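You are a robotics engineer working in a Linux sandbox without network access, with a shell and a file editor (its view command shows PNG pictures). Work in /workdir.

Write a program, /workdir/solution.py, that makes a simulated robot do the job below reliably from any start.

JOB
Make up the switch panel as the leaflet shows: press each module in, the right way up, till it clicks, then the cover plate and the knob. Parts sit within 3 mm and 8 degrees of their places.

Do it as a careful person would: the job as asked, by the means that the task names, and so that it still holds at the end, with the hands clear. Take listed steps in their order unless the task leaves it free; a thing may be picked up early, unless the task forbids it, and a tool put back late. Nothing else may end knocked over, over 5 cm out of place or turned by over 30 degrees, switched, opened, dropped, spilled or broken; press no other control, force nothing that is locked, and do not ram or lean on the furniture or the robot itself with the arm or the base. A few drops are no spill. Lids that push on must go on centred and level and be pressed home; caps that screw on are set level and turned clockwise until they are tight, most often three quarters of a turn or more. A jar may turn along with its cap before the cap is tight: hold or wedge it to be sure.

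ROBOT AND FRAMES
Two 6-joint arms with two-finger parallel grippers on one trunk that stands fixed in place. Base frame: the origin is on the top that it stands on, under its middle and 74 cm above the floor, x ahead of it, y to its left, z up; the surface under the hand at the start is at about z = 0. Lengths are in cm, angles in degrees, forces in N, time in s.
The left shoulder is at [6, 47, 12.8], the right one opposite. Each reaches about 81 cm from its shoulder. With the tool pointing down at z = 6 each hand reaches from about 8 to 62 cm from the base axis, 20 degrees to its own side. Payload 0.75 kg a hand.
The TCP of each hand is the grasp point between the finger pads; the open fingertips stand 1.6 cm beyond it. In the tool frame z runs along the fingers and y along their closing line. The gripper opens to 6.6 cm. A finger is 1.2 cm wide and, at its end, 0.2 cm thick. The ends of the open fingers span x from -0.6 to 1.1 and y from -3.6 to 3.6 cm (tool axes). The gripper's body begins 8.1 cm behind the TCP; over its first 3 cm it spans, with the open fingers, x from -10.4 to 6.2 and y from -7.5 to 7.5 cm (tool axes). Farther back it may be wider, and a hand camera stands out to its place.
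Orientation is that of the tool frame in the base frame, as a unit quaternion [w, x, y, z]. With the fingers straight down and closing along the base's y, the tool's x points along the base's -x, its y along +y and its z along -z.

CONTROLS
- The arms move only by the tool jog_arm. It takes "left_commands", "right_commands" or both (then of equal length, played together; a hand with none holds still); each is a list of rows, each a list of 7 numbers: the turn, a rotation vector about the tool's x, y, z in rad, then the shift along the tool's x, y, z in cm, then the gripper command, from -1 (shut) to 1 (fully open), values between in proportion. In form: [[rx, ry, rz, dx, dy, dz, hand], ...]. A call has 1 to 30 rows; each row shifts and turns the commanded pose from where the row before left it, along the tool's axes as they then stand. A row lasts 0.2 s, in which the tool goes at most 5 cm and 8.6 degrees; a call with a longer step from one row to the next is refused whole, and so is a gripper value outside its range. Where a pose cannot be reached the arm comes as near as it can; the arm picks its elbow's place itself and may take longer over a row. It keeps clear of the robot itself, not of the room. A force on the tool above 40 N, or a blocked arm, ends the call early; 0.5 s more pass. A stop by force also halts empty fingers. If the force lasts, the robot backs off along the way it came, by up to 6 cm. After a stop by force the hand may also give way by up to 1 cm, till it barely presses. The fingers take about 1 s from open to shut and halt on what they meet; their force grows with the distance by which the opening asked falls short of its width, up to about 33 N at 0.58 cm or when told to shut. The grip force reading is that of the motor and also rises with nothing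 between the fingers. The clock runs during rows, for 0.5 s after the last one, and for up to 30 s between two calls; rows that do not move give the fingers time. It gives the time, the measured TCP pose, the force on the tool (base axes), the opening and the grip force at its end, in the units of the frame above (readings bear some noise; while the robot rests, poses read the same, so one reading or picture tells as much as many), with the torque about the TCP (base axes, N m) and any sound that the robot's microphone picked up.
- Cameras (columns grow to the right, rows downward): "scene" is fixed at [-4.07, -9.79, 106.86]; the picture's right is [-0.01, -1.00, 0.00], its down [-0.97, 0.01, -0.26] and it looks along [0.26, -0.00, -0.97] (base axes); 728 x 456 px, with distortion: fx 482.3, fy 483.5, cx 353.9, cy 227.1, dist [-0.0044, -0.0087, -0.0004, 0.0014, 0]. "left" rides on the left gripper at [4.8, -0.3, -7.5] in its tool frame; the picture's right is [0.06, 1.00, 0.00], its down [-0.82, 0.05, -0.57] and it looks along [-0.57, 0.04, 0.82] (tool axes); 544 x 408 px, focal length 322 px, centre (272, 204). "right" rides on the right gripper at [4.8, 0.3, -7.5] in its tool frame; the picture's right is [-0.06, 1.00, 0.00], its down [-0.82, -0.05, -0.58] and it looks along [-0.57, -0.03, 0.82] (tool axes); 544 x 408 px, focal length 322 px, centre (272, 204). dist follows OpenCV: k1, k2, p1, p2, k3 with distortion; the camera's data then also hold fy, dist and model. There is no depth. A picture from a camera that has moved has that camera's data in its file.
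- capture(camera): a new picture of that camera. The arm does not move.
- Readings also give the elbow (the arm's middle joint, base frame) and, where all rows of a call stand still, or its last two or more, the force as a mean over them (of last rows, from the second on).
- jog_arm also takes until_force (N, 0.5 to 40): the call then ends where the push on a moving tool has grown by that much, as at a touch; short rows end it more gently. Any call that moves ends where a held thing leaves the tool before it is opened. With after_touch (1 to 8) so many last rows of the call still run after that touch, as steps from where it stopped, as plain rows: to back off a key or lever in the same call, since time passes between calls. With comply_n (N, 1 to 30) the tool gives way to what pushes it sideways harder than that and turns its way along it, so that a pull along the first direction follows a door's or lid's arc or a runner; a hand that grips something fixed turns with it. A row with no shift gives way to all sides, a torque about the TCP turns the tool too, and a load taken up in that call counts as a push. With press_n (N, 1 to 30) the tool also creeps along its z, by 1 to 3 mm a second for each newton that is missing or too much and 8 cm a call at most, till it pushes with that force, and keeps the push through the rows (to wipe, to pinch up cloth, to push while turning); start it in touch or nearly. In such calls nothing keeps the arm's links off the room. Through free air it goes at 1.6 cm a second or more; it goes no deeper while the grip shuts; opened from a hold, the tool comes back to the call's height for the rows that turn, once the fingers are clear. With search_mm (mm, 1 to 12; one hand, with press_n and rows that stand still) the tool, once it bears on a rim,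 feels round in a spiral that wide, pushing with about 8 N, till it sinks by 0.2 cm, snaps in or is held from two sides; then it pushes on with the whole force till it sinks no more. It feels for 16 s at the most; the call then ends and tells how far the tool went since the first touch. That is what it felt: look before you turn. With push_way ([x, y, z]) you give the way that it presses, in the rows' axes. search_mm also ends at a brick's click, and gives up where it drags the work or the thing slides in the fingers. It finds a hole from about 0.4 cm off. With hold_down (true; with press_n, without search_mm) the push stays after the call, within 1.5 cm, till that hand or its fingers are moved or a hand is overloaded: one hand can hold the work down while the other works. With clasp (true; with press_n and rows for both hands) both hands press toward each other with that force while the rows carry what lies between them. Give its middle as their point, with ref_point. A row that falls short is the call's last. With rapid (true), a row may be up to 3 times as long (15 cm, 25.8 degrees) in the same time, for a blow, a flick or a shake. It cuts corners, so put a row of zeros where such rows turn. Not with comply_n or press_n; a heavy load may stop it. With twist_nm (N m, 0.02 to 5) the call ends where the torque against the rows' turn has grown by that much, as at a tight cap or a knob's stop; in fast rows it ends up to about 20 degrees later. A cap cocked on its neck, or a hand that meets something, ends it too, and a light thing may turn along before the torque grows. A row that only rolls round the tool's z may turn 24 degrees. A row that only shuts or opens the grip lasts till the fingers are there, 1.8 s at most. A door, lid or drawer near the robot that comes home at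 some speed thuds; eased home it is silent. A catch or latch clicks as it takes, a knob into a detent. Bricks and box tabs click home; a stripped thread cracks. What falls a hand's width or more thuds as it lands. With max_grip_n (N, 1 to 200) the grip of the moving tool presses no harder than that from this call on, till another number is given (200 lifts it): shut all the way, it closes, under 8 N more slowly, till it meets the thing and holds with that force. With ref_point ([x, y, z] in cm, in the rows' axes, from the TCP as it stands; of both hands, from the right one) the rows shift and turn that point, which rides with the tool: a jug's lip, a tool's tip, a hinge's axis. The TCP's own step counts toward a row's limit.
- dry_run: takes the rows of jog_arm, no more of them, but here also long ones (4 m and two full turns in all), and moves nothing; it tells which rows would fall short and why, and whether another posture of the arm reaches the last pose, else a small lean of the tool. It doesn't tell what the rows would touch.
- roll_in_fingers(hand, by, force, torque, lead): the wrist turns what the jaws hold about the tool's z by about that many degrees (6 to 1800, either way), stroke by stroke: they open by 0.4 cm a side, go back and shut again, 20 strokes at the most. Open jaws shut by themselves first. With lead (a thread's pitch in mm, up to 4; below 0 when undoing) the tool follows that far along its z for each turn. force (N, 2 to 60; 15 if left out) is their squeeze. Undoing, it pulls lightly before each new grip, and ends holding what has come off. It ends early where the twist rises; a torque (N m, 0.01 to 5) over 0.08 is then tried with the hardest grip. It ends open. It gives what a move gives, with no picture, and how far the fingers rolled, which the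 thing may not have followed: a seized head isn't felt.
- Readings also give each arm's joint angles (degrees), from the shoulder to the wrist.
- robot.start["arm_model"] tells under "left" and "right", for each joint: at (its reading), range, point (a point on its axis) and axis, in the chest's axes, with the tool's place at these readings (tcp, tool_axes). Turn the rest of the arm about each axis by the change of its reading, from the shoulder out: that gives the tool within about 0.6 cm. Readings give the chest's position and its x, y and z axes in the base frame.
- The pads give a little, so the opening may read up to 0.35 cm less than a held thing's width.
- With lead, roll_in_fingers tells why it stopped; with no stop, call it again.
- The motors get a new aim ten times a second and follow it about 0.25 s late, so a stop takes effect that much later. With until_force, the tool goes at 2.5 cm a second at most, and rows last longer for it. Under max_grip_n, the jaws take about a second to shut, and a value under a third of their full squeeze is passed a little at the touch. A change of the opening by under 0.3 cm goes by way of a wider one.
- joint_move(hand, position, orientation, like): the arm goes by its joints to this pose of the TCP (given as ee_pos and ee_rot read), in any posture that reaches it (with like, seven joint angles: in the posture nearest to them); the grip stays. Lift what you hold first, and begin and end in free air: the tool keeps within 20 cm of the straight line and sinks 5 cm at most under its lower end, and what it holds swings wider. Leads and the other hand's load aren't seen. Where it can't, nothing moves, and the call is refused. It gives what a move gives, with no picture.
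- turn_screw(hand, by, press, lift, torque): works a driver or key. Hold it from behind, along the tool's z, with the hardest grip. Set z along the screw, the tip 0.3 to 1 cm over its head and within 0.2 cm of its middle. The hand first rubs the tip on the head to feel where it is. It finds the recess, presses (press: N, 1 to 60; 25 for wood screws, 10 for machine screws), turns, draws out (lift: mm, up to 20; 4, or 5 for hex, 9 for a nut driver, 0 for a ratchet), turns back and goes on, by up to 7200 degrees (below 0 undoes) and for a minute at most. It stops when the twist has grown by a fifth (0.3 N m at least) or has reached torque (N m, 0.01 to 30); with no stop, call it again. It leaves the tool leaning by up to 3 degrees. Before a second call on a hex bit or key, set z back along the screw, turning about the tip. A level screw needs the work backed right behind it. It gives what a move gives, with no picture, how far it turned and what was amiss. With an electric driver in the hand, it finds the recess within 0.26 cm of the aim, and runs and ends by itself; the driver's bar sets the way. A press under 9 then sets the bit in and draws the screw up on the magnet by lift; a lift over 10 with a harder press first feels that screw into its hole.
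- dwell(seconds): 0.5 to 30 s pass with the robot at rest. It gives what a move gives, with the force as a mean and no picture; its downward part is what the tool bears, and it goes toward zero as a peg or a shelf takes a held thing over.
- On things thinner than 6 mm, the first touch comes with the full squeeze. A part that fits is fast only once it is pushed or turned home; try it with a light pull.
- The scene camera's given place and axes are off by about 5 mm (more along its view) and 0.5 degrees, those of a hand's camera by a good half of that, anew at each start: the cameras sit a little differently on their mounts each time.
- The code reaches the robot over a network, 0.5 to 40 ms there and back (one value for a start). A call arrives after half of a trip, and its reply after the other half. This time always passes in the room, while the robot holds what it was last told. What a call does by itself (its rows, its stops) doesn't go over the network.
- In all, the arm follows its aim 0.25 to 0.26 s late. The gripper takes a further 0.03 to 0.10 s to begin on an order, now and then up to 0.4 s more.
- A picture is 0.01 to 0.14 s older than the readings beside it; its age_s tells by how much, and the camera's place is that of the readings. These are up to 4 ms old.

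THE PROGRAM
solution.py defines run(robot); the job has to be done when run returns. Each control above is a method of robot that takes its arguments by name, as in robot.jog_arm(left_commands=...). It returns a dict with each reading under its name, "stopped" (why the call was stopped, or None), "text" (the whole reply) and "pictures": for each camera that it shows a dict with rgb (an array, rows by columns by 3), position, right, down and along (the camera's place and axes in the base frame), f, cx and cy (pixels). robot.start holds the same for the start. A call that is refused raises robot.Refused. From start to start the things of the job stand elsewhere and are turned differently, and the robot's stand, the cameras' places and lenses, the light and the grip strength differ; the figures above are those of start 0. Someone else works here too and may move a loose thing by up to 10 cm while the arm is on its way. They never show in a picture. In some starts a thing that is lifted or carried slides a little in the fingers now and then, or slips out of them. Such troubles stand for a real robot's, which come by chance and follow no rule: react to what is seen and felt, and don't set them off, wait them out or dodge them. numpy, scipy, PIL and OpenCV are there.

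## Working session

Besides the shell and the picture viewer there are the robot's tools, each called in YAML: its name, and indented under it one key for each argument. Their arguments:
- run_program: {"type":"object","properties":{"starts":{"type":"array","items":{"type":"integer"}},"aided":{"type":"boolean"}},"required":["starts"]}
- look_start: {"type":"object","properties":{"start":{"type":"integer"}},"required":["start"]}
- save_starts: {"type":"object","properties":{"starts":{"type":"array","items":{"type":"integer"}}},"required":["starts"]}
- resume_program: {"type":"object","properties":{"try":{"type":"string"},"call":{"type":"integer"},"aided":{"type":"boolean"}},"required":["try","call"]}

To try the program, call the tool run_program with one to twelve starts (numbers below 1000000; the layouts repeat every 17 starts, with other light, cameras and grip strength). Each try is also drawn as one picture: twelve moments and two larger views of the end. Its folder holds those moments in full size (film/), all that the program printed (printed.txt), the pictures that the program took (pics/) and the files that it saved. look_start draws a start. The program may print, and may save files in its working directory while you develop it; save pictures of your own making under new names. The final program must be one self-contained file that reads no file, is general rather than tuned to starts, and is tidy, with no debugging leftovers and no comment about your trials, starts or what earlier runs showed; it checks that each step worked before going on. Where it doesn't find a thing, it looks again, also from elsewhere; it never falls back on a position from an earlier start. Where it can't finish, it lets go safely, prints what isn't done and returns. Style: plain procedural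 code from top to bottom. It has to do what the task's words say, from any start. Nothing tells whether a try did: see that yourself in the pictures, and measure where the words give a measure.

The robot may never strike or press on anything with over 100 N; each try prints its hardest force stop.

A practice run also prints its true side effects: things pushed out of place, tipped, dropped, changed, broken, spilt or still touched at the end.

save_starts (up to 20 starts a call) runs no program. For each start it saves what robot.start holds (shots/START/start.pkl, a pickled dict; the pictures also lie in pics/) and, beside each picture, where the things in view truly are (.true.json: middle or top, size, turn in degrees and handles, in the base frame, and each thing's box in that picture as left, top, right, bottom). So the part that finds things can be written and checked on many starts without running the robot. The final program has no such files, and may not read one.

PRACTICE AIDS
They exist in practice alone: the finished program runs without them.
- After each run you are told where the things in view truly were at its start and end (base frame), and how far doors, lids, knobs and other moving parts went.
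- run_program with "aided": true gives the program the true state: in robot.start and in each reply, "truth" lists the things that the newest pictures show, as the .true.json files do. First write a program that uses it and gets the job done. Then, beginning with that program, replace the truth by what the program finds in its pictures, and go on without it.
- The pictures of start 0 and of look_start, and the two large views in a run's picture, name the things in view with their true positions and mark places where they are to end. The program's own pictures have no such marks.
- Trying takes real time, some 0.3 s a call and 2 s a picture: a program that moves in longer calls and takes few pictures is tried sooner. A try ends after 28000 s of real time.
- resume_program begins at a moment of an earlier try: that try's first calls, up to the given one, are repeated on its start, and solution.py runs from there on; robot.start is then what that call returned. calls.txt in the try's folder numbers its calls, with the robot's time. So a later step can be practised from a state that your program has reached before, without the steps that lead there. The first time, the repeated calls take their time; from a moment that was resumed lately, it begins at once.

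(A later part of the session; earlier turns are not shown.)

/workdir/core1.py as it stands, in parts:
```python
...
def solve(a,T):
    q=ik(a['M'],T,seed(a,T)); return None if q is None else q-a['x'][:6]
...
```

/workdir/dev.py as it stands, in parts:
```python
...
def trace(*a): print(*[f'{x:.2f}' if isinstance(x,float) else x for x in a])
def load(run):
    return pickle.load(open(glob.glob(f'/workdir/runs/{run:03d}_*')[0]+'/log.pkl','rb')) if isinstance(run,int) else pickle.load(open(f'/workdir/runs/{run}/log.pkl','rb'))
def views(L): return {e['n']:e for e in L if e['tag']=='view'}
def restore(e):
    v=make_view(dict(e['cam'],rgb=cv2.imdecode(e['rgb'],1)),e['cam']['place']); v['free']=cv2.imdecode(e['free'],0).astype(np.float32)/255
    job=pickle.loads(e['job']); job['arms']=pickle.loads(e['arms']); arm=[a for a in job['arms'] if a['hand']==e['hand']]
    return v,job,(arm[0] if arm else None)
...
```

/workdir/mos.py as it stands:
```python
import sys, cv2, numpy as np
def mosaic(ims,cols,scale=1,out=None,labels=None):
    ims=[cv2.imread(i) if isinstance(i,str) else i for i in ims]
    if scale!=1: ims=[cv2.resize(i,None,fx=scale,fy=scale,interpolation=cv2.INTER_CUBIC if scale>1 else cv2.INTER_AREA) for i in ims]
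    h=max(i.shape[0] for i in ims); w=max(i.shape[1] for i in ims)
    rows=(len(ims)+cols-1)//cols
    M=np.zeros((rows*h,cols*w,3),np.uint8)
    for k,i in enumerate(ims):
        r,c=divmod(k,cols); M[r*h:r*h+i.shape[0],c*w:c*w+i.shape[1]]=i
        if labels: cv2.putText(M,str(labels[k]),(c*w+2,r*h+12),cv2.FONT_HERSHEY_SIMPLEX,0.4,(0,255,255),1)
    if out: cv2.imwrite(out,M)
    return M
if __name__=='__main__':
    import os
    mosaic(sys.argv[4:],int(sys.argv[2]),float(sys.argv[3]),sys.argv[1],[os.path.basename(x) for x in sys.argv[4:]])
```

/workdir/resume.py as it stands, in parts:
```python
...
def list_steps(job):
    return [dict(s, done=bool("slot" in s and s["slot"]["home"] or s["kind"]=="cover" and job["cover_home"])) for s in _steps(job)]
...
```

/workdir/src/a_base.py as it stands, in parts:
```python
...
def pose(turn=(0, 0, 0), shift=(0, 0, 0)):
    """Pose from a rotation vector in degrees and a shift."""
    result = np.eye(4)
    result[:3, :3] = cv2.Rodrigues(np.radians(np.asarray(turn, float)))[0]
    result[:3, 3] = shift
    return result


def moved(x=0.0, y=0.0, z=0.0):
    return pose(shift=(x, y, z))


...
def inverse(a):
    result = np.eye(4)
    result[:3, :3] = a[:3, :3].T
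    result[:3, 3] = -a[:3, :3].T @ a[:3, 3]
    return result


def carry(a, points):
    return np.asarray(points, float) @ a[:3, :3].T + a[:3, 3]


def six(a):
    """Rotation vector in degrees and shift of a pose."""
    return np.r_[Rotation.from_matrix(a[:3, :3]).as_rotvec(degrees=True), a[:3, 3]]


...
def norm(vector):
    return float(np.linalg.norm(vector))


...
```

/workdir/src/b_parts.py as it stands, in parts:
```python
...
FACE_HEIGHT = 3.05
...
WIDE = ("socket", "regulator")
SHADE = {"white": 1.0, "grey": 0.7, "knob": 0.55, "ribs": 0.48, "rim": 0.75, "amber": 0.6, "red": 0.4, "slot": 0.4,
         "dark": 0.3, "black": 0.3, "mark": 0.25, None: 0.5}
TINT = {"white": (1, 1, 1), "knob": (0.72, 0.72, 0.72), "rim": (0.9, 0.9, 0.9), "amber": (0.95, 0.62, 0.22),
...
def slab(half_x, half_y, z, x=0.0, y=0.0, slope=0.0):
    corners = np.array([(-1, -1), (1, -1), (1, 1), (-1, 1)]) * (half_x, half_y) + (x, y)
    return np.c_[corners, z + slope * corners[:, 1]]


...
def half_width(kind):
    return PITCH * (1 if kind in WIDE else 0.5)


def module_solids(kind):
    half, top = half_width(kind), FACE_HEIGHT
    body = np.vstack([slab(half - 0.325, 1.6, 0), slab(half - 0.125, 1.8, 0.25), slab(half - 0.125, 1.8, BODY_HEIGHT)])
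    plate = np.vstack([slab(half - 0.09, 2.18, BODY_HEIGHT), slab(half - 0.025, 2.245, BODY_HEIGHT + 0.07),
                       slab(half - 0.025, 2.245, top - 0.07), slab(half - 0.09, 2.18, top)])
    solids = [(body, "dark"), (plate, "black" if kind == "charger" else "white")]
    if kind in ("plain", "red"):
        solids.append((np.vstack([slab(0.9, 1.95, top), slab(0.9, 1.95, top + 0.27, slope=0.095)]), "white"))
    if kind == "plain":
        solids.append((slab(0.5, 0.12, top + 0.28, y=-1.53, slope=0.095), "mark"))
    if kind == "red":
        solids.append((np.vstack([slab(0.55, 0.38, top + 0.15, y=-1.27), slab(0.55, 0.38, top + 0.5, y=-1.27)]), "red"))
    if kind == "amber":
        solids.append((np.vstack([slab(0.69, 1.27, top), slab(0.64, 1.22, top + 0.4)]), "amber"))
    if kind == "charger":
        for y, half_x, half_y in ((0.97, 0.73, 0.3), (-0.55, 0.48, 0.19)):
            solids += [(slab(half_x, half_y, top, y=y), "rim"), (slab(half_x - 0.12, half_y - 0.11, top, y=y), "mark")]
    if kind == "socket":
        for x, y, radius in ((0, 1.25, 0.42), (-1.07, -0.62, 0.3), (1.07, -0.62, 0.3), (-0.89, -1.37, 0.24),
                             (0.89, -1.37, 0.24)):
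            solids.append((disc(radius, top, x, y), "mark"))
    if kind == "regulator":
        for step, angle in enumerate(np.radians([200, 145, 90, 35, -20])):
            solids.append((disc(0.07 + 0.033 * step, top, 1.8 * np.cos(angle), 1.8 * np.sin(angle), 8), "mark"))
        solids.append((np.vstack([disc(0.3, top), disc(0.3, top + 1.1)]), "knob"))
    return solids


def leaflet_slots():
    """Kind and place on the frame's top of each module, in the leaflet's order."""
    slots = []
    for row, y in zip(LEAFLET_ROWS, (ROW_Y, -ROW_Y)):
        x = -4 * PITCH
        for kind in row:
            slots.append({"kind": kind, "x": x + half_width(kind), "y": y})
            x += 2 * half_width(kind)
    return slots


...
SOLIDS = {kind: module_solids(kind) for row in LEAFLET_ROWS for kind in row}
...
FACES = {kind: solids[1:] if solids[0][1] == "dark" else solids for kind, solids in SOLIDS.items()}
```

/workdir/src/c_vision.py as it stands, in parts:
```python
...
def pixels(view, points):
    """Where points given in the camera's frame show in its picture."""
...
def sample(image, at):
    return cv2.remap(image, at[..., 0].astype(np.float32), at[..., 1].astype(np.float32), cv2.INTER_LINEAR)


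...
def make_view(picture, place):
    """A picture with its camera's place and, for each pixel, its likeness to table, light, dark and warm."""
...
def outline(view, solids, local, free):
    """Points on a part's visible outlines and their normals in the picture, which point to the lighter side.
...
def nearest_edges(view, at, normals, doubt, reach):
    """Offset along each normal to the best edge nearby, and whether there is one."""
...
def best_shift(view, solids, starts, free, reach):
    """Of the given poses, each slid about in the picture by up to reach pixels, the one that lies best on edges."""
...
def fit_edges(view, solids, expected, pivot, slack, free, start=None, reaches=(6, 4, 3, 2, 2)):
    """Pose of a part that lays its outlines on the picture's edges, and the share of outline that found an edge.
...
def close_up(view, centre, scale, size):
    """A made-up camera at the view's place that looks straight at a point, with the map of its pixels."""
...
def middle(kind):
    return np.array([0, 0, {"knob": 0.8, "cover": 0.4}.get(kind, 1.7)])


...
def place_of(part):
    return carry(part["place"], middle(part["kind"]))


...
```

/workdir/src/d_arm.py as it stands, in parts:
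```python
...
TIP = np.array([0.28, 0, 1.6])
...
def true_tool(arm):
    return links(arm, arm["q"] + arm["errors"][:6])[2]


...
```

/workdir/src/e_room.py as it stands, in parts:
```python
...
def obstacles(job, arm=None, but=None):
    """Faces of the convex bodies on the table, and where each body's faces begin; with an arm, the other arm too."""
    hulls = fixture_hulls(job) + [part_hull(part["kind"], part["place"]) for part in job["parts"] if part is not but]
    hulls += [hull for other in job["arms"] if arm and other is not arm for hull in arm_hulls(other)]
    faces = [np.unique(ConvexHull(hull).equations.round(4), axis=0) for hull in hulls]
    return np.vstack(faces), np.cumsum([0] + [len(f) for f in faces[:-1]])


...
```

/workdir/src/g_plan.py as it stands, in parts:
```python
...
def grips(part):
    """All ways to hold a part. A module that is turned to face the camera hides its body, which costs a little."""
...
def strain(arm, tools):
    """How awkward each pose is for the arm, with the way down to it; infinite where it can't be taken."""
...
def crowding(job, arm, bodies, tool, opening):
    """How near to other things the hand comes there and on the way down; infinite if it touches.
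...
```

View /workdir/v/a.png

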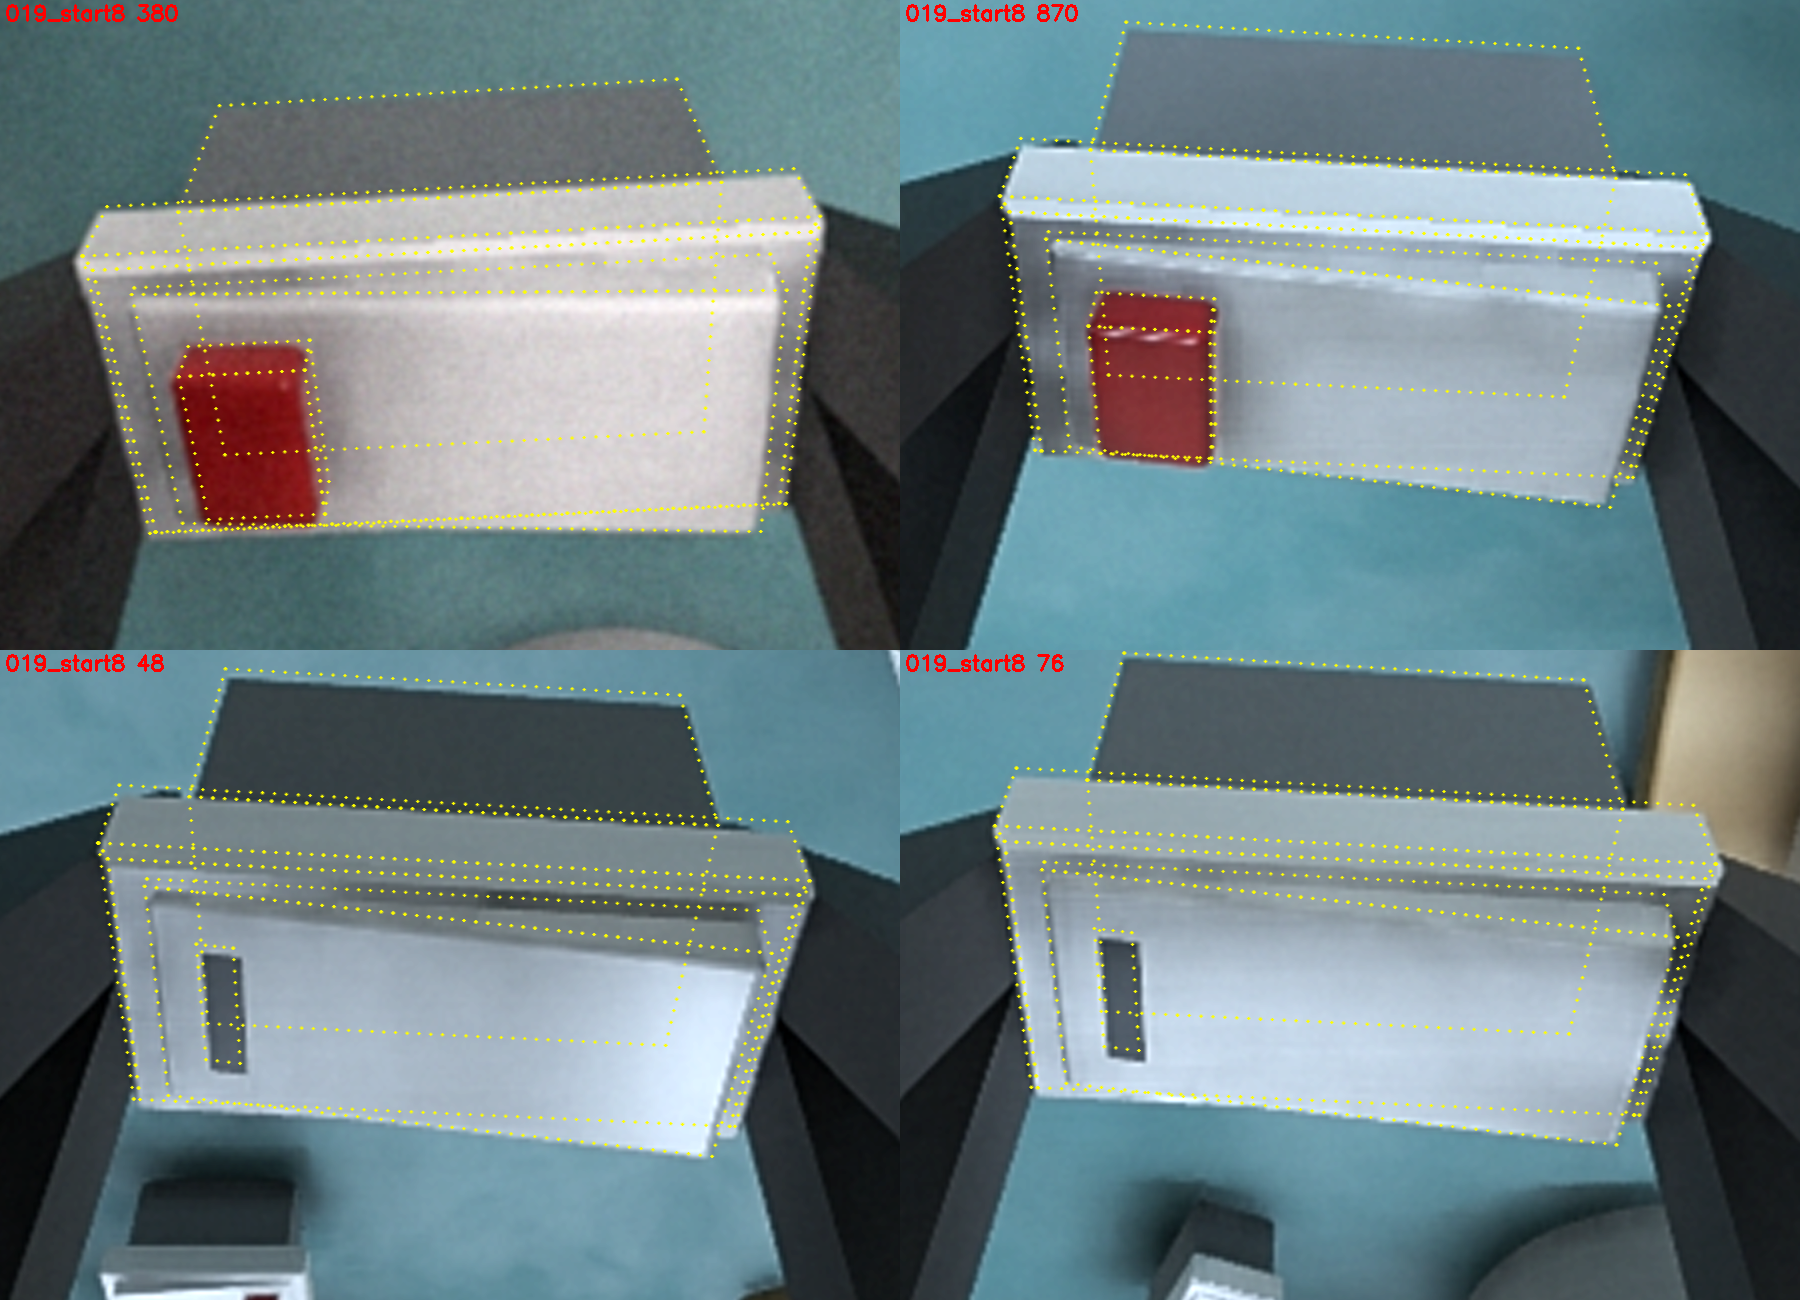

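```bash
cd /workdir && cat > t44.py <<'E'
# collect held views into one small file
from dev import *
NAME={'plain':'plain','red-l':'red','blank':'blank','fan r':'regulator','black':'charger','amber':'amber','socke':'socket','grey ':'knob','white':'cover'}
out=[]
for run in sys.argv[2:]:
    L=load(run); prev=None; seq=None
    T=open(f'runs/{run}/trace.txt').read().split('\n'); sunk={int(l.split()[0]) for l in T if ' lowered ' in l}
    for e in L:
        if e['tag']!='view' or not e['hand'] or not e['job']: continue
        arm=[a for a in pickle.loads(e['arms']) if a['hand']==e['hand']][0]; h=arm['held']
        if not h or not e['truth']: seq=None; continue
        if seq is None or 'first_seen' not in h: seq=[]; out.append(dict(run=run,kind=h['kind'],prior=h['in_hand'],width=h['width'],views=seq))
        tool=true_tool(arm); c=carry(tool@h['in_hand'],middle(h['kind']))
        t=min(e['truth'],key=lambda t:norm(np.array(t['centre'])-c))
        seq.append(dict(n=e['n'],rgb=e['rgb'],free=e['free'],cam=e['cam'],tool=tool,truth=t,sunk=e['n'] in sunk,width=arm['width']))
pickle.dump(out,open(sys.argv[1],'wb')); print(len(out),sum(len(o['views']) for o in out))
E
python3 t44.py held.pkl 019_start5 019_start6 019_start8 019_start10 014_start4 014_start11 014_start7 014_start9 014_start5 014_start6 014_start8 014_start10; ls -la held.pkl
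cat > t45.py <<'E'
from dev import *
H=pickle.load(open('held.pkl','rb'))
def getview(w):
    v=make_view(dict(w['cam'],rgb=cv2.imdecode(w['rgb'],1)),w['cam']['place']); v['free']=cv2.imdecode(w['free'],0).astype(np.float32)/255; return v
E
cat > t46.py <<'E'
exec(open('t45.py').read())
SHADE.update(face=1.04,rocker=1.02)
P=dict(rx=0.9,ry=1.95,rz=0.27,sl=0.095,px=0.055,pz=0.03,lx=0.55,ly=0.38,lc=-1.27,lz=0.5,mx=0.5,my=0.12,mc=-1.53,tx=0.9,tz=0.27)
def creased(kind,P):
    s=list(SOLIDS[kind][:2]); half,top=half_width(kind),FACE_HEIGHT
    s.append((slab(half-P['px'],2.27-P['px'],top-P['pz']),'face'))
    s.append((np.vstack([slab(P['rx'],P['ry'],top),slab(P['rx'],P['ry'],top+P['rz'],slope=P['sl'])]),'rocker'))
    s.append((slab(P['tx'],P['ry'],top+P['tz'],slope=P['sl']),'face'))
    if kind=='plain': s.append((slab(P['mx'],P['my'],top+0.28,y=P['mc'],slope=0.095),'mark'))
    else: s.append((np.vstack([slab(P['lx'],P['ly'],top+0.15,y=P['lc']),slab(P['lx'],P['ly'],top+P['lz'],y=P['lc'])]),'red'))
    return s
data=[]
for o in H:
    if o['kind'] in('plain','red') and o['width']>4 and o['views'][0]['truth']['tilt']<3:
        w=o['views'][0]; v=getview(w); v={k:v[k] for k in('place','f','cx','cy','smooth')}; data.append((o,w,v))
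print(len(data)); one=np.ones((408,544),np.float32)
keys=list(P)
for it in range(4):
    A=np.zeros((len(keys),len(keys))); b=np.zeros(len(keys)); D=[]; sh=[]
    for o,w,v in data:
        s=creased(o['kind'],P); pivot=w['tool']@moved(TIP[0],0,0.8); ex=w['tool']@o['prior']
        pl,share=fit_edges(v,s,ex,pivot,(0.5,0.3,0.5,0.2,0.15,0.2),one,reaches=(5,4,3,2,2)); sh.append(share)
        D.append(six(inverse(pivot)@pl@inverse(ex)@pivot)); loc=inverse(v['place'])@pl
        pts,nn,db=outline(v,s,loc,one); at=pixels(v,carry(loc,pts)); off,fd=nearest_edges(v,at,nn,db,2.5)
        J=[]
        for k in keys:
            s2=creased(o['kind'],dict(P,**{k:P[k]+0.01})); d=np.zeros_like(pts); bestd=np.full(len(pts),9.)
            for (a,_),(a2,_) in zip(s,s2):
                I,Jx=np.triu_indices(len(a),1); e=a[Jx]-a[I]; t=np.clip(np.einsum('pek,ek->pe',pts[:,None]-a[I][None],e)/(e*e).sum(1),0,1); dist=np.linalg.norm(a[I]+t[...,None]*e-pts[:,None],axis=2); m=dist.argmin(1); r=np.arange(len(pts))
                ok=dist[r,m]<=bestd+1e-9; tt=t[r,m][:,None]; dd=(a2-a)[I[m]]*(1-tt)+(a2-a)[Jx[m]]*tt; d[ok]=dd[ok]; bestd=np.minimum(bestd,dist[r,m])
            J.append(((pixels(v,carry(loc,pts+d))-at)*nn).sum(1)/0.01)
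        J=np.array(J).T; wt=fd/(1+off**2); A+=J.T@(J*wt[:,None]); b+=J.T@(wt*off)
    st=np.linalg.solve(A+np.eye(len(keys))*2e4,b); P={k:round(P[k]+x,3) for k,x in zip(keys,st)}
    print('share %.2f min %.2f'%(np.mean(sh),min(sh)),np.mean(D,0),np.std(D,0)); print({k:float(x) for k,x in P.items()})
E
python3 t46.py
```

```text
286 541
-rw-r--r-- 1 agent agent 152581083 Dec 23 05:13 held.pkl
146
share 0.76 min 0.32 [-0.    0.3  -0.01 -0.   -0.   -0.03] [0.18 0.22 0.16 0.04 0.03 0.09]
{'rx': 0.901, 'ry': 1.938, 'rz': 0.27, 'sl': 0.09, 'px': 0.061, 'pz': 0.004, 'lx': 0.569, 'ly': 0.388, 'lc': -1.286, 'lz': 0.498, 'mx': 0.518, 'my': 0.134, 'mc': -1.522, 'tx': 0.884, 'tz': 0.257}
share 0.79 min 0.33 [ 0.02  0.34 -0.   -0.   -0.   -0.01] [0.2  0.24 0.15 0.05 0.03 0.09]
{'rx': 0.899, 'ry': 1.934, 'rz': 0.245, 'sl': 0.082, 'px': 0.061, 'pz': -0.008, 'lx': 0.58, 'ly': 0.39, 'lc': -1.296, 'lz': 0.499, 'mx': 0.522, 'my': 0.135, 'mc': -1.523, 'tx': 0.874, 'tz': 0.257}
share 0.84 min 0.32 [ 0.02  0.3   0.01 -0.   -0.   -0.01] [0.23 0.23 0.15 0.05 0.03 0.09]
{'rx': 0.896, 'ry': 1.933, 'rz': 0.234, 'sl': 0.08, 'px': 0.062, 'pz': -0.012, 'lx': 0.587, 'ly': 0.389, 'lc': -1.303, 'lz': 0.497, 'mx': 0.522, 'my': 0.136, 'mc': -1.523, 'tx': 0.867, 'tz': 0.261}
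share 0.85 min 0.33 [ 0.01  0.23  0.01 -0.   -0.   -0.01] [0.24 0.24 0.16 0.05 0.03 0.09]
{'rx': 0.895, 'ry': 1.931, 'rz': 0.222, 'sl': 0.081, 'px': 0.063, 'pz': -0.013, 'lx': 0.593, 'ly': 0.387, 'lc': -1.307, 'lz': 0.492, 'mx': 0.521, 'my': 0.135, 'mc': -1.522, 'tx': 0.861, 'tz': 0.263}
```

```bash
cd /workdir && python3 - <<'E'
s=open('src/b_parts.py').read()
s=s.replace('''SHADE = {"white": 1.0, "grey": 0.7, "knob": 0.55, "ribs": 0.48, "rim": 0.75, "amber": 0.6, "red": 0.4, "slot": 0.4,
         "dark": 0.3, "black": 0.3, "mark": 0.25, None: 0.5}''','''SHADE = {"white": 1.0, "grey": 0.7, "knob": 0.55, "ribs": 0.48, "rim": 0.75, "amber": 0.6, "red": 0.4, "slot": 0.4,
         "dark": 0.3, "black": 0.3, "mark": 0.25, None: 0.5, "white top": 1.04, "black top": 0.34}''')
s=s.replace('slab(0.9, 1.95, top), slab(0.9, 1.95, top + 0.27, slope=0.095)','slab(0.89, 1.93, top), slab(0.88, 1.93, top + 0.245, slope=0.081)')
s=s.replace('slab(0.5, 0.12, top + 0.28, y=-1.53, slope=0.095)','slab(0.52, 0.135, top + 0.26, y=-1.52, slope=0.081)')
s=s.replace('np.vstack([slab(0.55, 0.38, top + 0.15, y=-1.27), slab(0.55, 0.38, top + 0.5, y=-1.27)])','np.vstack([slab(0.595, 0.39, top + z, y=-1.305) for z in (0.15, 0.495)])')
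s=s.replace('''def leaflet_slots():''','''def creased(solids):
    """A part's solids with the tops of plate and rocker set off, as they show from near."""
    result = []
    for points, paint in solids:
        result.append((points, paint))
        if paint in ("white", "black"):
            result.append((points[-4:] * (1.01, 1.01, 1), paint + " top"))
    return result


def leaflet_slots():''')
open('src/b_parts.py','w').write(s)
E
sed -i "s/if seq is None or 'first_seen' not in h:/if seq is None or run.startswith('019') and 'first_seen' not in h:/" t44.py; python3 t44.py held.pkl 019_start5 019_start6 019_start8 019_start10 014_start4 014_start11 014_start7 014_start9 014_start5 014_start6 014_start8 014_start10
cat > t46.py <<'E'
exec(open('t45.py').read())
one=np.ones((408,544),np.float32); R=[]
for o in H[int(sys.argv[1])::2]:
    k=o['kind']
    if k=='cover': continue
    anchor=o['prior']
    for i,w in enumerate(o['views']):
        v=getview(w); tool=w['tool']; pivot=tool@moved(TIP[0],0,0.8); s=creased((FACES if w['sunk'] else SOLIDS)[k]); ex=tool@anchor
        def score(f): 
            n=len(outline(v,s,inverse(v['place'])@f[0],one)[0]); return (f[0],f[1],n)
        slack,reaches=((0.5,0.3,0.5,0.1,0.1,0.1),(7,5,3,2,2)) if i==0 else ((0.3,0.3,0.3,0.03,0.03,0.03),(3,2,2))
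        t=score(fit_edges(v,s,ex,pivot,slack,one,reaches=reaches))
        if i==0: anchor=inverse(tool)@t[0]
        fits=[]
        for pitch in range(-70,71,10):
            starts=[pivot@pose((0,pitch,0),(0,0,z))@inverse(pivot)@ex for z in (-0.4,0,0.4,0.9)]
            st=best_shift(v,s,starts,one,28); fits.append(score(fit_edges(v,s,st,pivot,(1,3,1,0.4,0.15,0.4),one,reaches=(8,6,4,3,2,2))))
        R.append(dict(run=o['run'],n=w['n'],i=i,kind=k,sunk=w['sunk'],width=o['width'],truth=w['truth'],fits=[(six(inverse(pivot)@f[0]@inverse(ex)@pivot),np.degrees(np.arccos(f[0][2,2])),f[1],f[2]) for f in [t]+fits]))
pickle.dump(R,open(f'o{sys.argv[1]}.pkl','wb'))
E
time (OMP_NUM_THREADS=1 python3 t46.py 0 & OMP_NUM_THREADS=1 python3 t46.py 1; wait)
cat > t47.py <<'E'
import pickle,numpy as np
np.set_printoptions(precision=1,suppress=True,linewidth=200)
R=pickle.load(open('o0.pkl','rb'))+pickle.load(open('o1.pkl','rb')); R.sort(key=lambda r:(r['run'],r['n']))
sc=lambda f:f[3]*(f[2]-0.35)
print(len(R)); ratios=[]
for r in R:
    t=r['fits'][0]; b=max(r['fits'][1:],key=sc); far=max([f for f in r['fits'][1:] if abs(f[0][1]-t[0][1])>5] or [(t[0],0,0,0)],key=sc); tt=r['truth']['tilt']
    okt=abs(t[1]-tt)<2.5; okb=abs(b[1]-tt)<3
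    if okt: ratios.append((sc(far)/max(1,sc(t)),t[2]))
    if not okt or not okb or t[2]<0.6: print(r['run'][1:3]+r['run'][9:],r['n'],r['i'],r['kind'],'S' if r['sunk'] else '-','tilt',tt,'| tight %.0f %.2f %.0f'%(t[1],t[2],sc(t)),'| best %.0f %.2f %.0f'%(b[1],b[2],sc(b)),b[0])
ratios=np.array(ratios); print(np.percentile(ratios[:,0],[50,90,99,100])*100,np.percentile(ratios[:,1],[0,1,5,25,50])*100)
E
python3 t47.py | tail -90
```

```text
141 541
522
1410 212 0 blank - tilt 0 | tight 0 0.93 92 | best 3 0.94 91 [-0.1 -3.2  0.4  0.1  0.  -0. ]
1410 222 1 blank - tilt 2 | tight 2 0.94 93 | best 5 0.81 65 [ 0.6 -3.  -0.   0.2  0.   0. ]
1410 232 2 blank - tilt 1 | tight 1 0.95 95 | best 8 0.77 67 [ 1.   9.1  0.2 -0.   0.   0. ]
1410 243 5 blank - tilt 1 | tight 1 0.92 91 | best 4 0.81 73 [ 0.5 -3.   0.   0.2  0.   0. ]
1410 245 6 blank S tilt 2 | tight 2 0.92 84 | best 23 0.77 61 [  0.5 -24.9  -0.2   0.3   0.    0.1]
144 604 0 knob - tilt 1 | tight 0 0.58 24 | best 2 0.87 56 [ 0.2  2.5 -0.2  0.  -0.  -0.2]
144 620 0 knob - tilt 0 | tight 0 0.56 22 | best 3 0.78 46 [ 0.3  2.9 -0.1 -0.  -0.  -0.1]
144 624 2 knob S tilt 2 | tight 2 0.57 23 | best 5 0.61 28 [-0.1  3.1 -0.1  0.   0.  -0.1]
148 56 1 plain - tilt 5 | tight 2 0.71 78 | best 5 0.82 102 [ 0.1 -3.2  0.1 -0.   0.   0.1]
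148 83 0 plain - tilt 8 | tight 0 0.54 40 | best 5 0.83 104 [ 0.1 -4.9 -0.  -0.   0.   0.1]
148 86 1 plain - tilt 6 | tight 2 0.50 31 | best 4 0.84 107 [ 0.3 -6.4 -0.  -0.  -0.  -0. ]
148 90 2 plain - tilt 1 | tight 6 0.49 30 | best 1 0.80 97 [ 0.  -7.8 -0.1 -0.   0.  -0. ]
148 92 3 plain S tilt 1 | tight 9 0.57 42 | best 2 0.85 96 [ 0.4 -6.7 -0.1 -0.  -0.  -0. ]
148 183 0 plain - tilt 41 | tight 0 0.38 4 | best 33 0.74 60 [ -0.2 -32.7   0.   -0.   -0.    0.3]
148 185 1 plain - tilt 34 | tight 7 0.34 -2 | best 24 0.75 63 [ -0.3 -31.4   0.1  -0.1   0.    0.4]
148 187 2 plain - tilt 4 | tight 37 0.31 -7 | best 3 0.70 56 [ -0.4 -39.7   0.3  -0.1   0.    0.8]
148 189 3 plain S tilt 2 | tight 39 0.32 -4 | best 11 0.71 56 [ -0.3 -28.1   0.3  -0.2   0.    0.5]
149 226 3 plain S tilt 0 | tight 1 0.76 68 | best 4 0.83 81 [ 0.1 -3.5  0.   0.1  0.  -0.1]
195 92 0 plain - tilt 10 | tight 1 0.38 7 | best 10 0.94 130 [  0.9 -10.   -0.1   0.1   0.    0.4]
195 94 1 plain - tilt 1 | tight 9 0.47 26 | best 1 0.94 129 [ 0.4 -9.6  0.1  0.2  0.   0.1]
195 619 2 socket - tilt 9 | tight 3 0.09 -72 | best 8 0.89 141 [-6.8  7.8  1.9  0.   0.1 -0.6]
195 622 3 socket - tilt 3 | tight 9 0.08 -76 | best 2 0.87 136 [-6.9  7.8  1.9  0.   0.1 -0.6]
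195 672 1 red - tilt 83 | tight 86 0.50 29 | best 84 0.72 72 [ 0.1  2.7 -0.4 -0.   0.   0. ]
195 725 5 red S tilt 17 | tight 15 0.22 -27 | best 19 0.68 66 [ 0.6  4.2  0.4 -0.  -0.1 -0.4]
195 727 6 red S tilt 19 | tight 14 0.19 -33 | best 20 0.65 64 [ 0.6  5.   0.8  0.  -0.1 -0.9]
195 730 7 red - tilt 9 | tight 14 0.19 -38 | best 8 0.79 103 [-0.4  5.8  0.3  0.  -0.1 -0.9]
195 732 8 red - tilt 0 | tight 5 0.20 -34 | best 2 0.74 93 [-0.2  5.8  0.4  0.  -0.1 -0.9]
196 371 3 amber S tilt 1 | tight 1 0.57 36 | best 1 0.59 38 [-0.3  0.4 -0.3 -0.   0.  -0. ]
198 1045 3 red S tilt 22 | tight 2 0.23 -27 | best 22 0.87 96 [-0.4 23.4  0.4  0.1  0.  -0.5]
198 1048 4 red - tilt 1 | tight 23 0.21 -34 | best 2 0.90 120 [-0.5 24.9  0.1  0.1  0.  -0.6]
198 1083 4 red S tilt 1 | tight 3 0.43 15 | best 0 0.89 103 [-1.   3.  -0.2  0.   0.  -0.1]
198 1086 5 red - tilt 2 | tight 1 0.48 29 | best 2 0.87 116 [-0.8  2.2 -0.2  0.   0.  -0.1]
198 1096 6 red - tilt 1 | tight 3 0.48 28 | best 2 0.87 117 [-0.6  4.7  0.2  0.1  0.  -0.2]
198 1103 7 red - tilt 1 | tight 4 0.49 31 | best 1 0.88 118 [-0.6  4.8  0.2  0.   0.  -0.2]
198 1105 8 red S tilt 35 | tight 4 0.14 -41 | best 35 0.91 93 [-1.  38.3  1.2 -0.1 -0.  -1. ]
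198 1108 9 red - tilt 3 | tight 36 0.10 -55 | best 4 0.95 128 [-1.2 39.1  1.  -0.1 -0.  -1. ]
198 1146 4 red - tilt 5 | tight 2 0.91 118 | best 2 0.90 115 [-0.4  0.1 -0.1 -0.  -0.  -0. ]
198 1159 6 red - tilt 5 | tight 2 0.69 73 | best 5 0.94 127 [-0.2 -3.5 -0.1 -0.  -0.  -0. ]
198 1168 7 red - tilt 5 | tight 2 0.72 80 | best 5 0.92 122 [-0.2 -3.5 -0.1 -0.  -0.  -0. ]
198 1197 11 red S tilt 22 | tight 2 0.38 5 | best 21 0.84 78 [ 0.4 19.1 -0.  -0.4 -0.  -0.3]
198 1200 12 red - tilt 3 | tight 20 0.33 -4 | best 3 0.83 96 [-0.1 21.9 -0.5 -0.4 -0.  -0.4]
198 1252 5 red S tilt 1 | tight 2 0.42 15 | best 1 0.87 111 [-0.6  1.1  0.2 -0.   0.  -0.2]
198 1255 6 red - tilt 3 | tight 1 0.45 23 | best 4 0.87 123 [-0.9  1.9  0.   0.   0.  -0.2]
198 1257 7 red - tilt 10 | tight 12 0.32 -6 | best 10 0.88 128 [-0.6  1.   0.3 -0.   0.  -0.2]
198 1259 8 red - tilt 1 | tight 1 0.32 -7 | best 1 0.88 127 [-0.6  1.   0.3 -0.   0.  -0.2]
198 1317 5 red - tilt 7 | tight 7 0.76 104 | best 4 0.64 72 [-0.3 -2.5  1.  -0.   0.  -0. ]
198 1326 6 red - tilt 9 | tight 6 0.69 85 | best 10 0.82 117 [-0.   3.6  0.3  0.   0.  -0.1]
198 1335 7 red - tilt 36 | tight 5 0.22 -33 | best 36 0.76 95 [ 0.4 31.6  0.2  0.1  0.  -0.2]
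198 1340 8 red - tilt 42 | tight 5 0.23 -31 | best 43 0.84 111 [ 0.5 38.1  0.1  0.1  0.  -0.4]
198 1343 9 red - tilt 1 | tight 36 0.25 -24 | best 2 0.86 117 [ 0.3 37.3 -0.2  0.1  0.  -0.4]
198 1399 4 socket - tilt 4 | tight 0 0.54 56 | best 4 0.91 166 [-0.4 -3.9  0.  -0.  -0.  -0.1]
198 1408 5 socket - tilt 49 | tight 4 0.05 -88 | best 49 0.86 153 [  0.7 -53.    0.1  -0.2  -0.   -1. ]
198 1411 6 socket - tilt 85 | tight 33 0.03 -92 | best 86 0.89 163 [  0.8 -53.    0.   -0.1  -0.   -1. ]
198 1441 0 socket - tilt 87 | tight 84 0.13 -53 | best 88 0.26 -14 [-2.1  4.3 -0.8 -0.7  0.3 -0.7]
198 1444 1 socket - tilt 6 | tight 1 0.18 -41 | best 30 0.49 24 [-4.3 30.   0.5  0.1  0.2 -0.2]
198 1470 2 socket - tilt 5 | tight 3 0.58 67 | best 5 0.86 150 [ 0.5  3.2  0.2  0.   0.  -0.1]
198 1479 3 socket - tilt 24 | tight 1 0.03 -95 | best 24 0.93 170 [ 1.1 25.2  0.2  0.1 -0.  -0.5]
198 1482 4 socket - tilt 1 | tight 25 0.05 -88 | best 2 0.96 177 [ 1.2 25.3  0.4  0.1 -0.  -0.5]
198 1508 2 socket - tilt 13 | tight 1 0.25 -28 | best 13 0.94 152 [-0.2 14.6 -0.   0.   0.  -0.2]
198 1511 3 socket - tilt 1 | tight 14 0.30 -15 | best 1 0.90 142 [-0.4 14.9 -0.1  0.1  0.  -0.2]
198 1514 4 socket - tilt 18 | tight 16 0.19 -45 | best 18 0.96 146 [ 0.  33.9  0.2  0.  -0.  -0.4]
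198 1517 5 socket - tilt 1 | tight 33 0.10 -71 | best 1 0.97 147 [ 0.1 34.   0.2  0.  -0.  -0.4]
198 1560 2 socket - tilt 19 | tight 1 0.18 -50 | best 18 0.92 160 [ -0.3 -16.4   0.1  -0.1   0.   -0.3]
198 1563 3 socket - tilt 1 | tight 16 0.22 -40 | best 1 0.96 171 [ -0.4 -16.6  -0.1  -0.1   0.   -0.3]
198 1616 5 socket - tilt 5 | tight 2 0.77 124 | best 4 0.91 167 [ 2.4 -1.2 -0.1  0.   0.  -0.2]
198 1625 6 socket - tilt 4 | tight 2 0.39 13 | best 2 0.83 144 [ 2.4 -3.6 -0.  -0.   0.  -0.3]
198 1635 7 socket S tilt 3 | tight 3 0.12 -61 | best 2 0.91 163 [ 3.1 -2.9 -0.3  0.1  0.1 -1.1]
198 1637 8 socket S tilt 2 | tight 3 0.14 -56 | best 1 0.91 164 [ 2.9 -2.9 -0.3  0.1  0.1 -1.1]
[   48.3    74.2  1384.  14570. ] [12.3 32.3 65.5 81.7 86.8]
real	2m17.510s
user	4m26.021s
sys	0m0.524s
```

```bash
cd /workdir && cat > t40.py <<'E'
from dev import *
L=load('019_start8'); V=views(L); ims=[]
for n in V:
    if n>440: break
    if not V[n]['job']: continue
    v,job,arm=restore(V[n]); c=np.array([7.3,-34.9,3.0]); loc=carry(inverse(v['place']),c)
    if loc[2]<3 or not arm or norm(loc)>45: continue
    u=pixels(v,loc).astype(int)
    if not(0<u[0]<544 and 0<u[1]<408): continue
    nxt=[m for m in V if m>n][0]; j2=pickle.loads(V[nxt]['job'])
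    print(n,'d %.0f'%norm(loc),[(p['kind'],round(p['blur'],3),round(p['shown'],2)) for p in j2['parts'] if norm(place_of(p)-c)<3])
    cam,lk=close_up(v,c,30,240); im=np.ascontiguousarray(sample(v['rgb'],lk).astype(np.uint8)[...,::-1]); cv2.putText(im,str(n),(5,20),0,0.7,(0,0,255),2); ims.append(im)
mosaic(ims[:12],6,1,'v/a.png')
L=load('019_start5'); V=views(L); v,job,arm=restore(V[460])
class R: 
    Refused=KeyError
    def dry_run(s,**k): return {'text':'every row is in reach'}
for a in job['arms']: a['robot']=R()
st=list_steps(job)[11]; part=[p for p in job['parts'] if p['kind']=='red'][0]; job['slots'][10]['home']=True
b=obstacles(job,but=part); goal=job['frame']@st['targets'][0]@moved(z=1.4); arm=job['arms'][1]
for g in grips(part):
    t=part['place']@g['tool']; s=strain(arm,t); s2=strain(arm,goal@g['tool'])
    if s+s2<1.5: print(six(g['tool']),g['cost'],s,s2,crowding(job,arm,b,t,g['width']+1.4),crowding(job,arm,b,goal@g['tool'],g['width']+0.6))
print(six(part['place']),six(job['frame']))
E
python3 t40.py
```

```text
14 d 39 []
52 d 45 [('blank', 0.685, 0.66)]
54 d 44 [('blank', 0.685, 0.66)]
78 d 45 [('blank', 0.685, 0.66)]
82 d 43 [('blank', 0.685, 0.66)]
84 d 42 [('blank', 0.685, 0.66)]
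88 d 45 [('blank', 0.685, 0.66)]
99 d 45 [('blank', 0.685, 0.66)]
111 d 43 [('blank', 0.685, 0.66)]
113 d 41 [('blank', 0.685, 0.66)]
115 d 40 [('blank', 0.685, 0.66)]
222 d 23 [('blank', 0.076, 0.99)]
226 d 21 [('blank', 0.076, 0.99)]
283 d 21 [('blank', 0.076, 0.99)]
285 d 35 [('blank', 0.076, 0.99)]
383 d 39 [('blank', 0.076, 0.99)]
391 d 39 [('blank', 0.076, 0.99)]
[  0.   172.     0.     0.25   0.     2.86] 0.0 0.22019120591511773 1.0336890251046056 inf 0.2838238873661938
[  0.   172.     0.     0.17   0.     3.45] 0.5999999999999999 0.22019120591511773 1.03296718792294 1.9687772912084691 0
[  0.   172.     0.     0.11   0.     3.85] 0.9999999999999999 0.22019120591511773 1.0325082127661254 0 0
[  0.   180.     0.     0.28   0.     2.82] 0.0 0.006148514851012123 0.7064268445100431 inf 0
[  0.   180.     0.     0.28   0.     3.42] 0.5999999999999999 0.006148514851012123 0.7064265966272835 2.5857621500736636 0
[  0.   180.     0.     0.28   0.     3.82] 0.9999999999999999 0.006148514851012123 0.7064264409369442 0 0
[  -0.   -172.     -0.      0.31    0.      2.78] 0.32000000000000006 0.23501224664062817 0.7759940979760093 inf 0.28377789680087506
[  -0.   -172.     -0.      0.39    0.      3.37] 0.9199999999999999 0.23501224664062817 0.7773603214788456 inf 0
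[  -0.   -172.     -0.      0.44    0.      3.77] 1.3199999999999998 0.23501224664062817 0.7782115797813799 0.9536327486128302 0
[-179.56    0.     12.56   -0.25    0.      2.86] 0.0 0.23501224664062556 0.22152405385916515 inf 0.28377789680087506
[-179.56    0.     12.56   -0.17    0.      3.45] 0.5999999999999999 0.23501224664062556 0.22152405385916515 inf 0
[-179.56    0.     12.56   -0.11    0.      3.85] 0.9999999999999999 0.23501224664062556 0.22152405385916515 0.9536327486128302 0
[-180.      0.      0.     -0.28    0.      2.82] 0.0 0.0061485148510121235 0.00010113007022660998 inf 0
[-180.      0.      0.     -0.28    0.      3.42] 0.5999999999999999 0.0061485148510121235 0.00010113007022660998 2.5857621500736654 0
[-180.      0.      0.     -0.28    0.      3.82] 0.9999999999999999 0.0061485148510121235 0.00010113007022660998 0 0
[179.56  -0.    12.56  -0.31   0.     2.78] 0.32000000000000006 0.22019120591512029 0.2215847806337596 inf 0.2838238873662009
[179.56  -0.    12.56  -0.39   0.     3.37] 0.9199999999999999 0.22019120591512029 0.2215847806337596 1.968777291208471 0
[179.56  -0.    12.56  -0.44   0.     3.77] 1.3199999999999998 0.22019120591512029 0.2215847806337596 0 0
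[-123.13  123.13    8.61    0.      0.25    2.86] 2.5 0.2323318381056336 0.22156418709081496 0.12938856067728732 inf
[-123.13  123.13    8.61    0.      0.17    3.45] 3.0999999999999996 0.2323318381056336 0.22156418709081496 0 2.330317639629425
[-123.13  123.13    8.61    0.      0.11    3.85] 3.5 0.2323318381056336 0.22156418709081496 0 0
[-127.28  127.28    0.      0.      0.28    2.82] 2.5 0.014090627706340232 5.743663213664772e-05 0 inf
[-127.28  127.28    0.      0.      0.28    3.42] 3.0999999999999996 0.014090627706340232 5.743663213664772e-05 0 1.8359252642932136
[-127.28  127.28    0.      0.      0.28    3.82] 3.5 0.014090627706340232 5.743663213664772e-05 0 0
[ 123.13 -123.13    8.61    0.      0.31    2.78] 2.82 0.2387551849049067 0.22145726055437817 0.07348967669219597 inf
[ 123.13 -123.13    8.61    0.      0.39    3.37] 3.42 0.2387551849049067 0.22145726055437817 0 2.3302141419403073
[ 123.13 -123.13    8.61    0.      0.44    3.77] 3.82 0.2387551849049067 0.22145726055437817 0 0
[ -0.04   0.14 -19.09  16.4  -27.97  -0.21] [  0.    -0.   -90.    27.22 -14.96   5.18]
```

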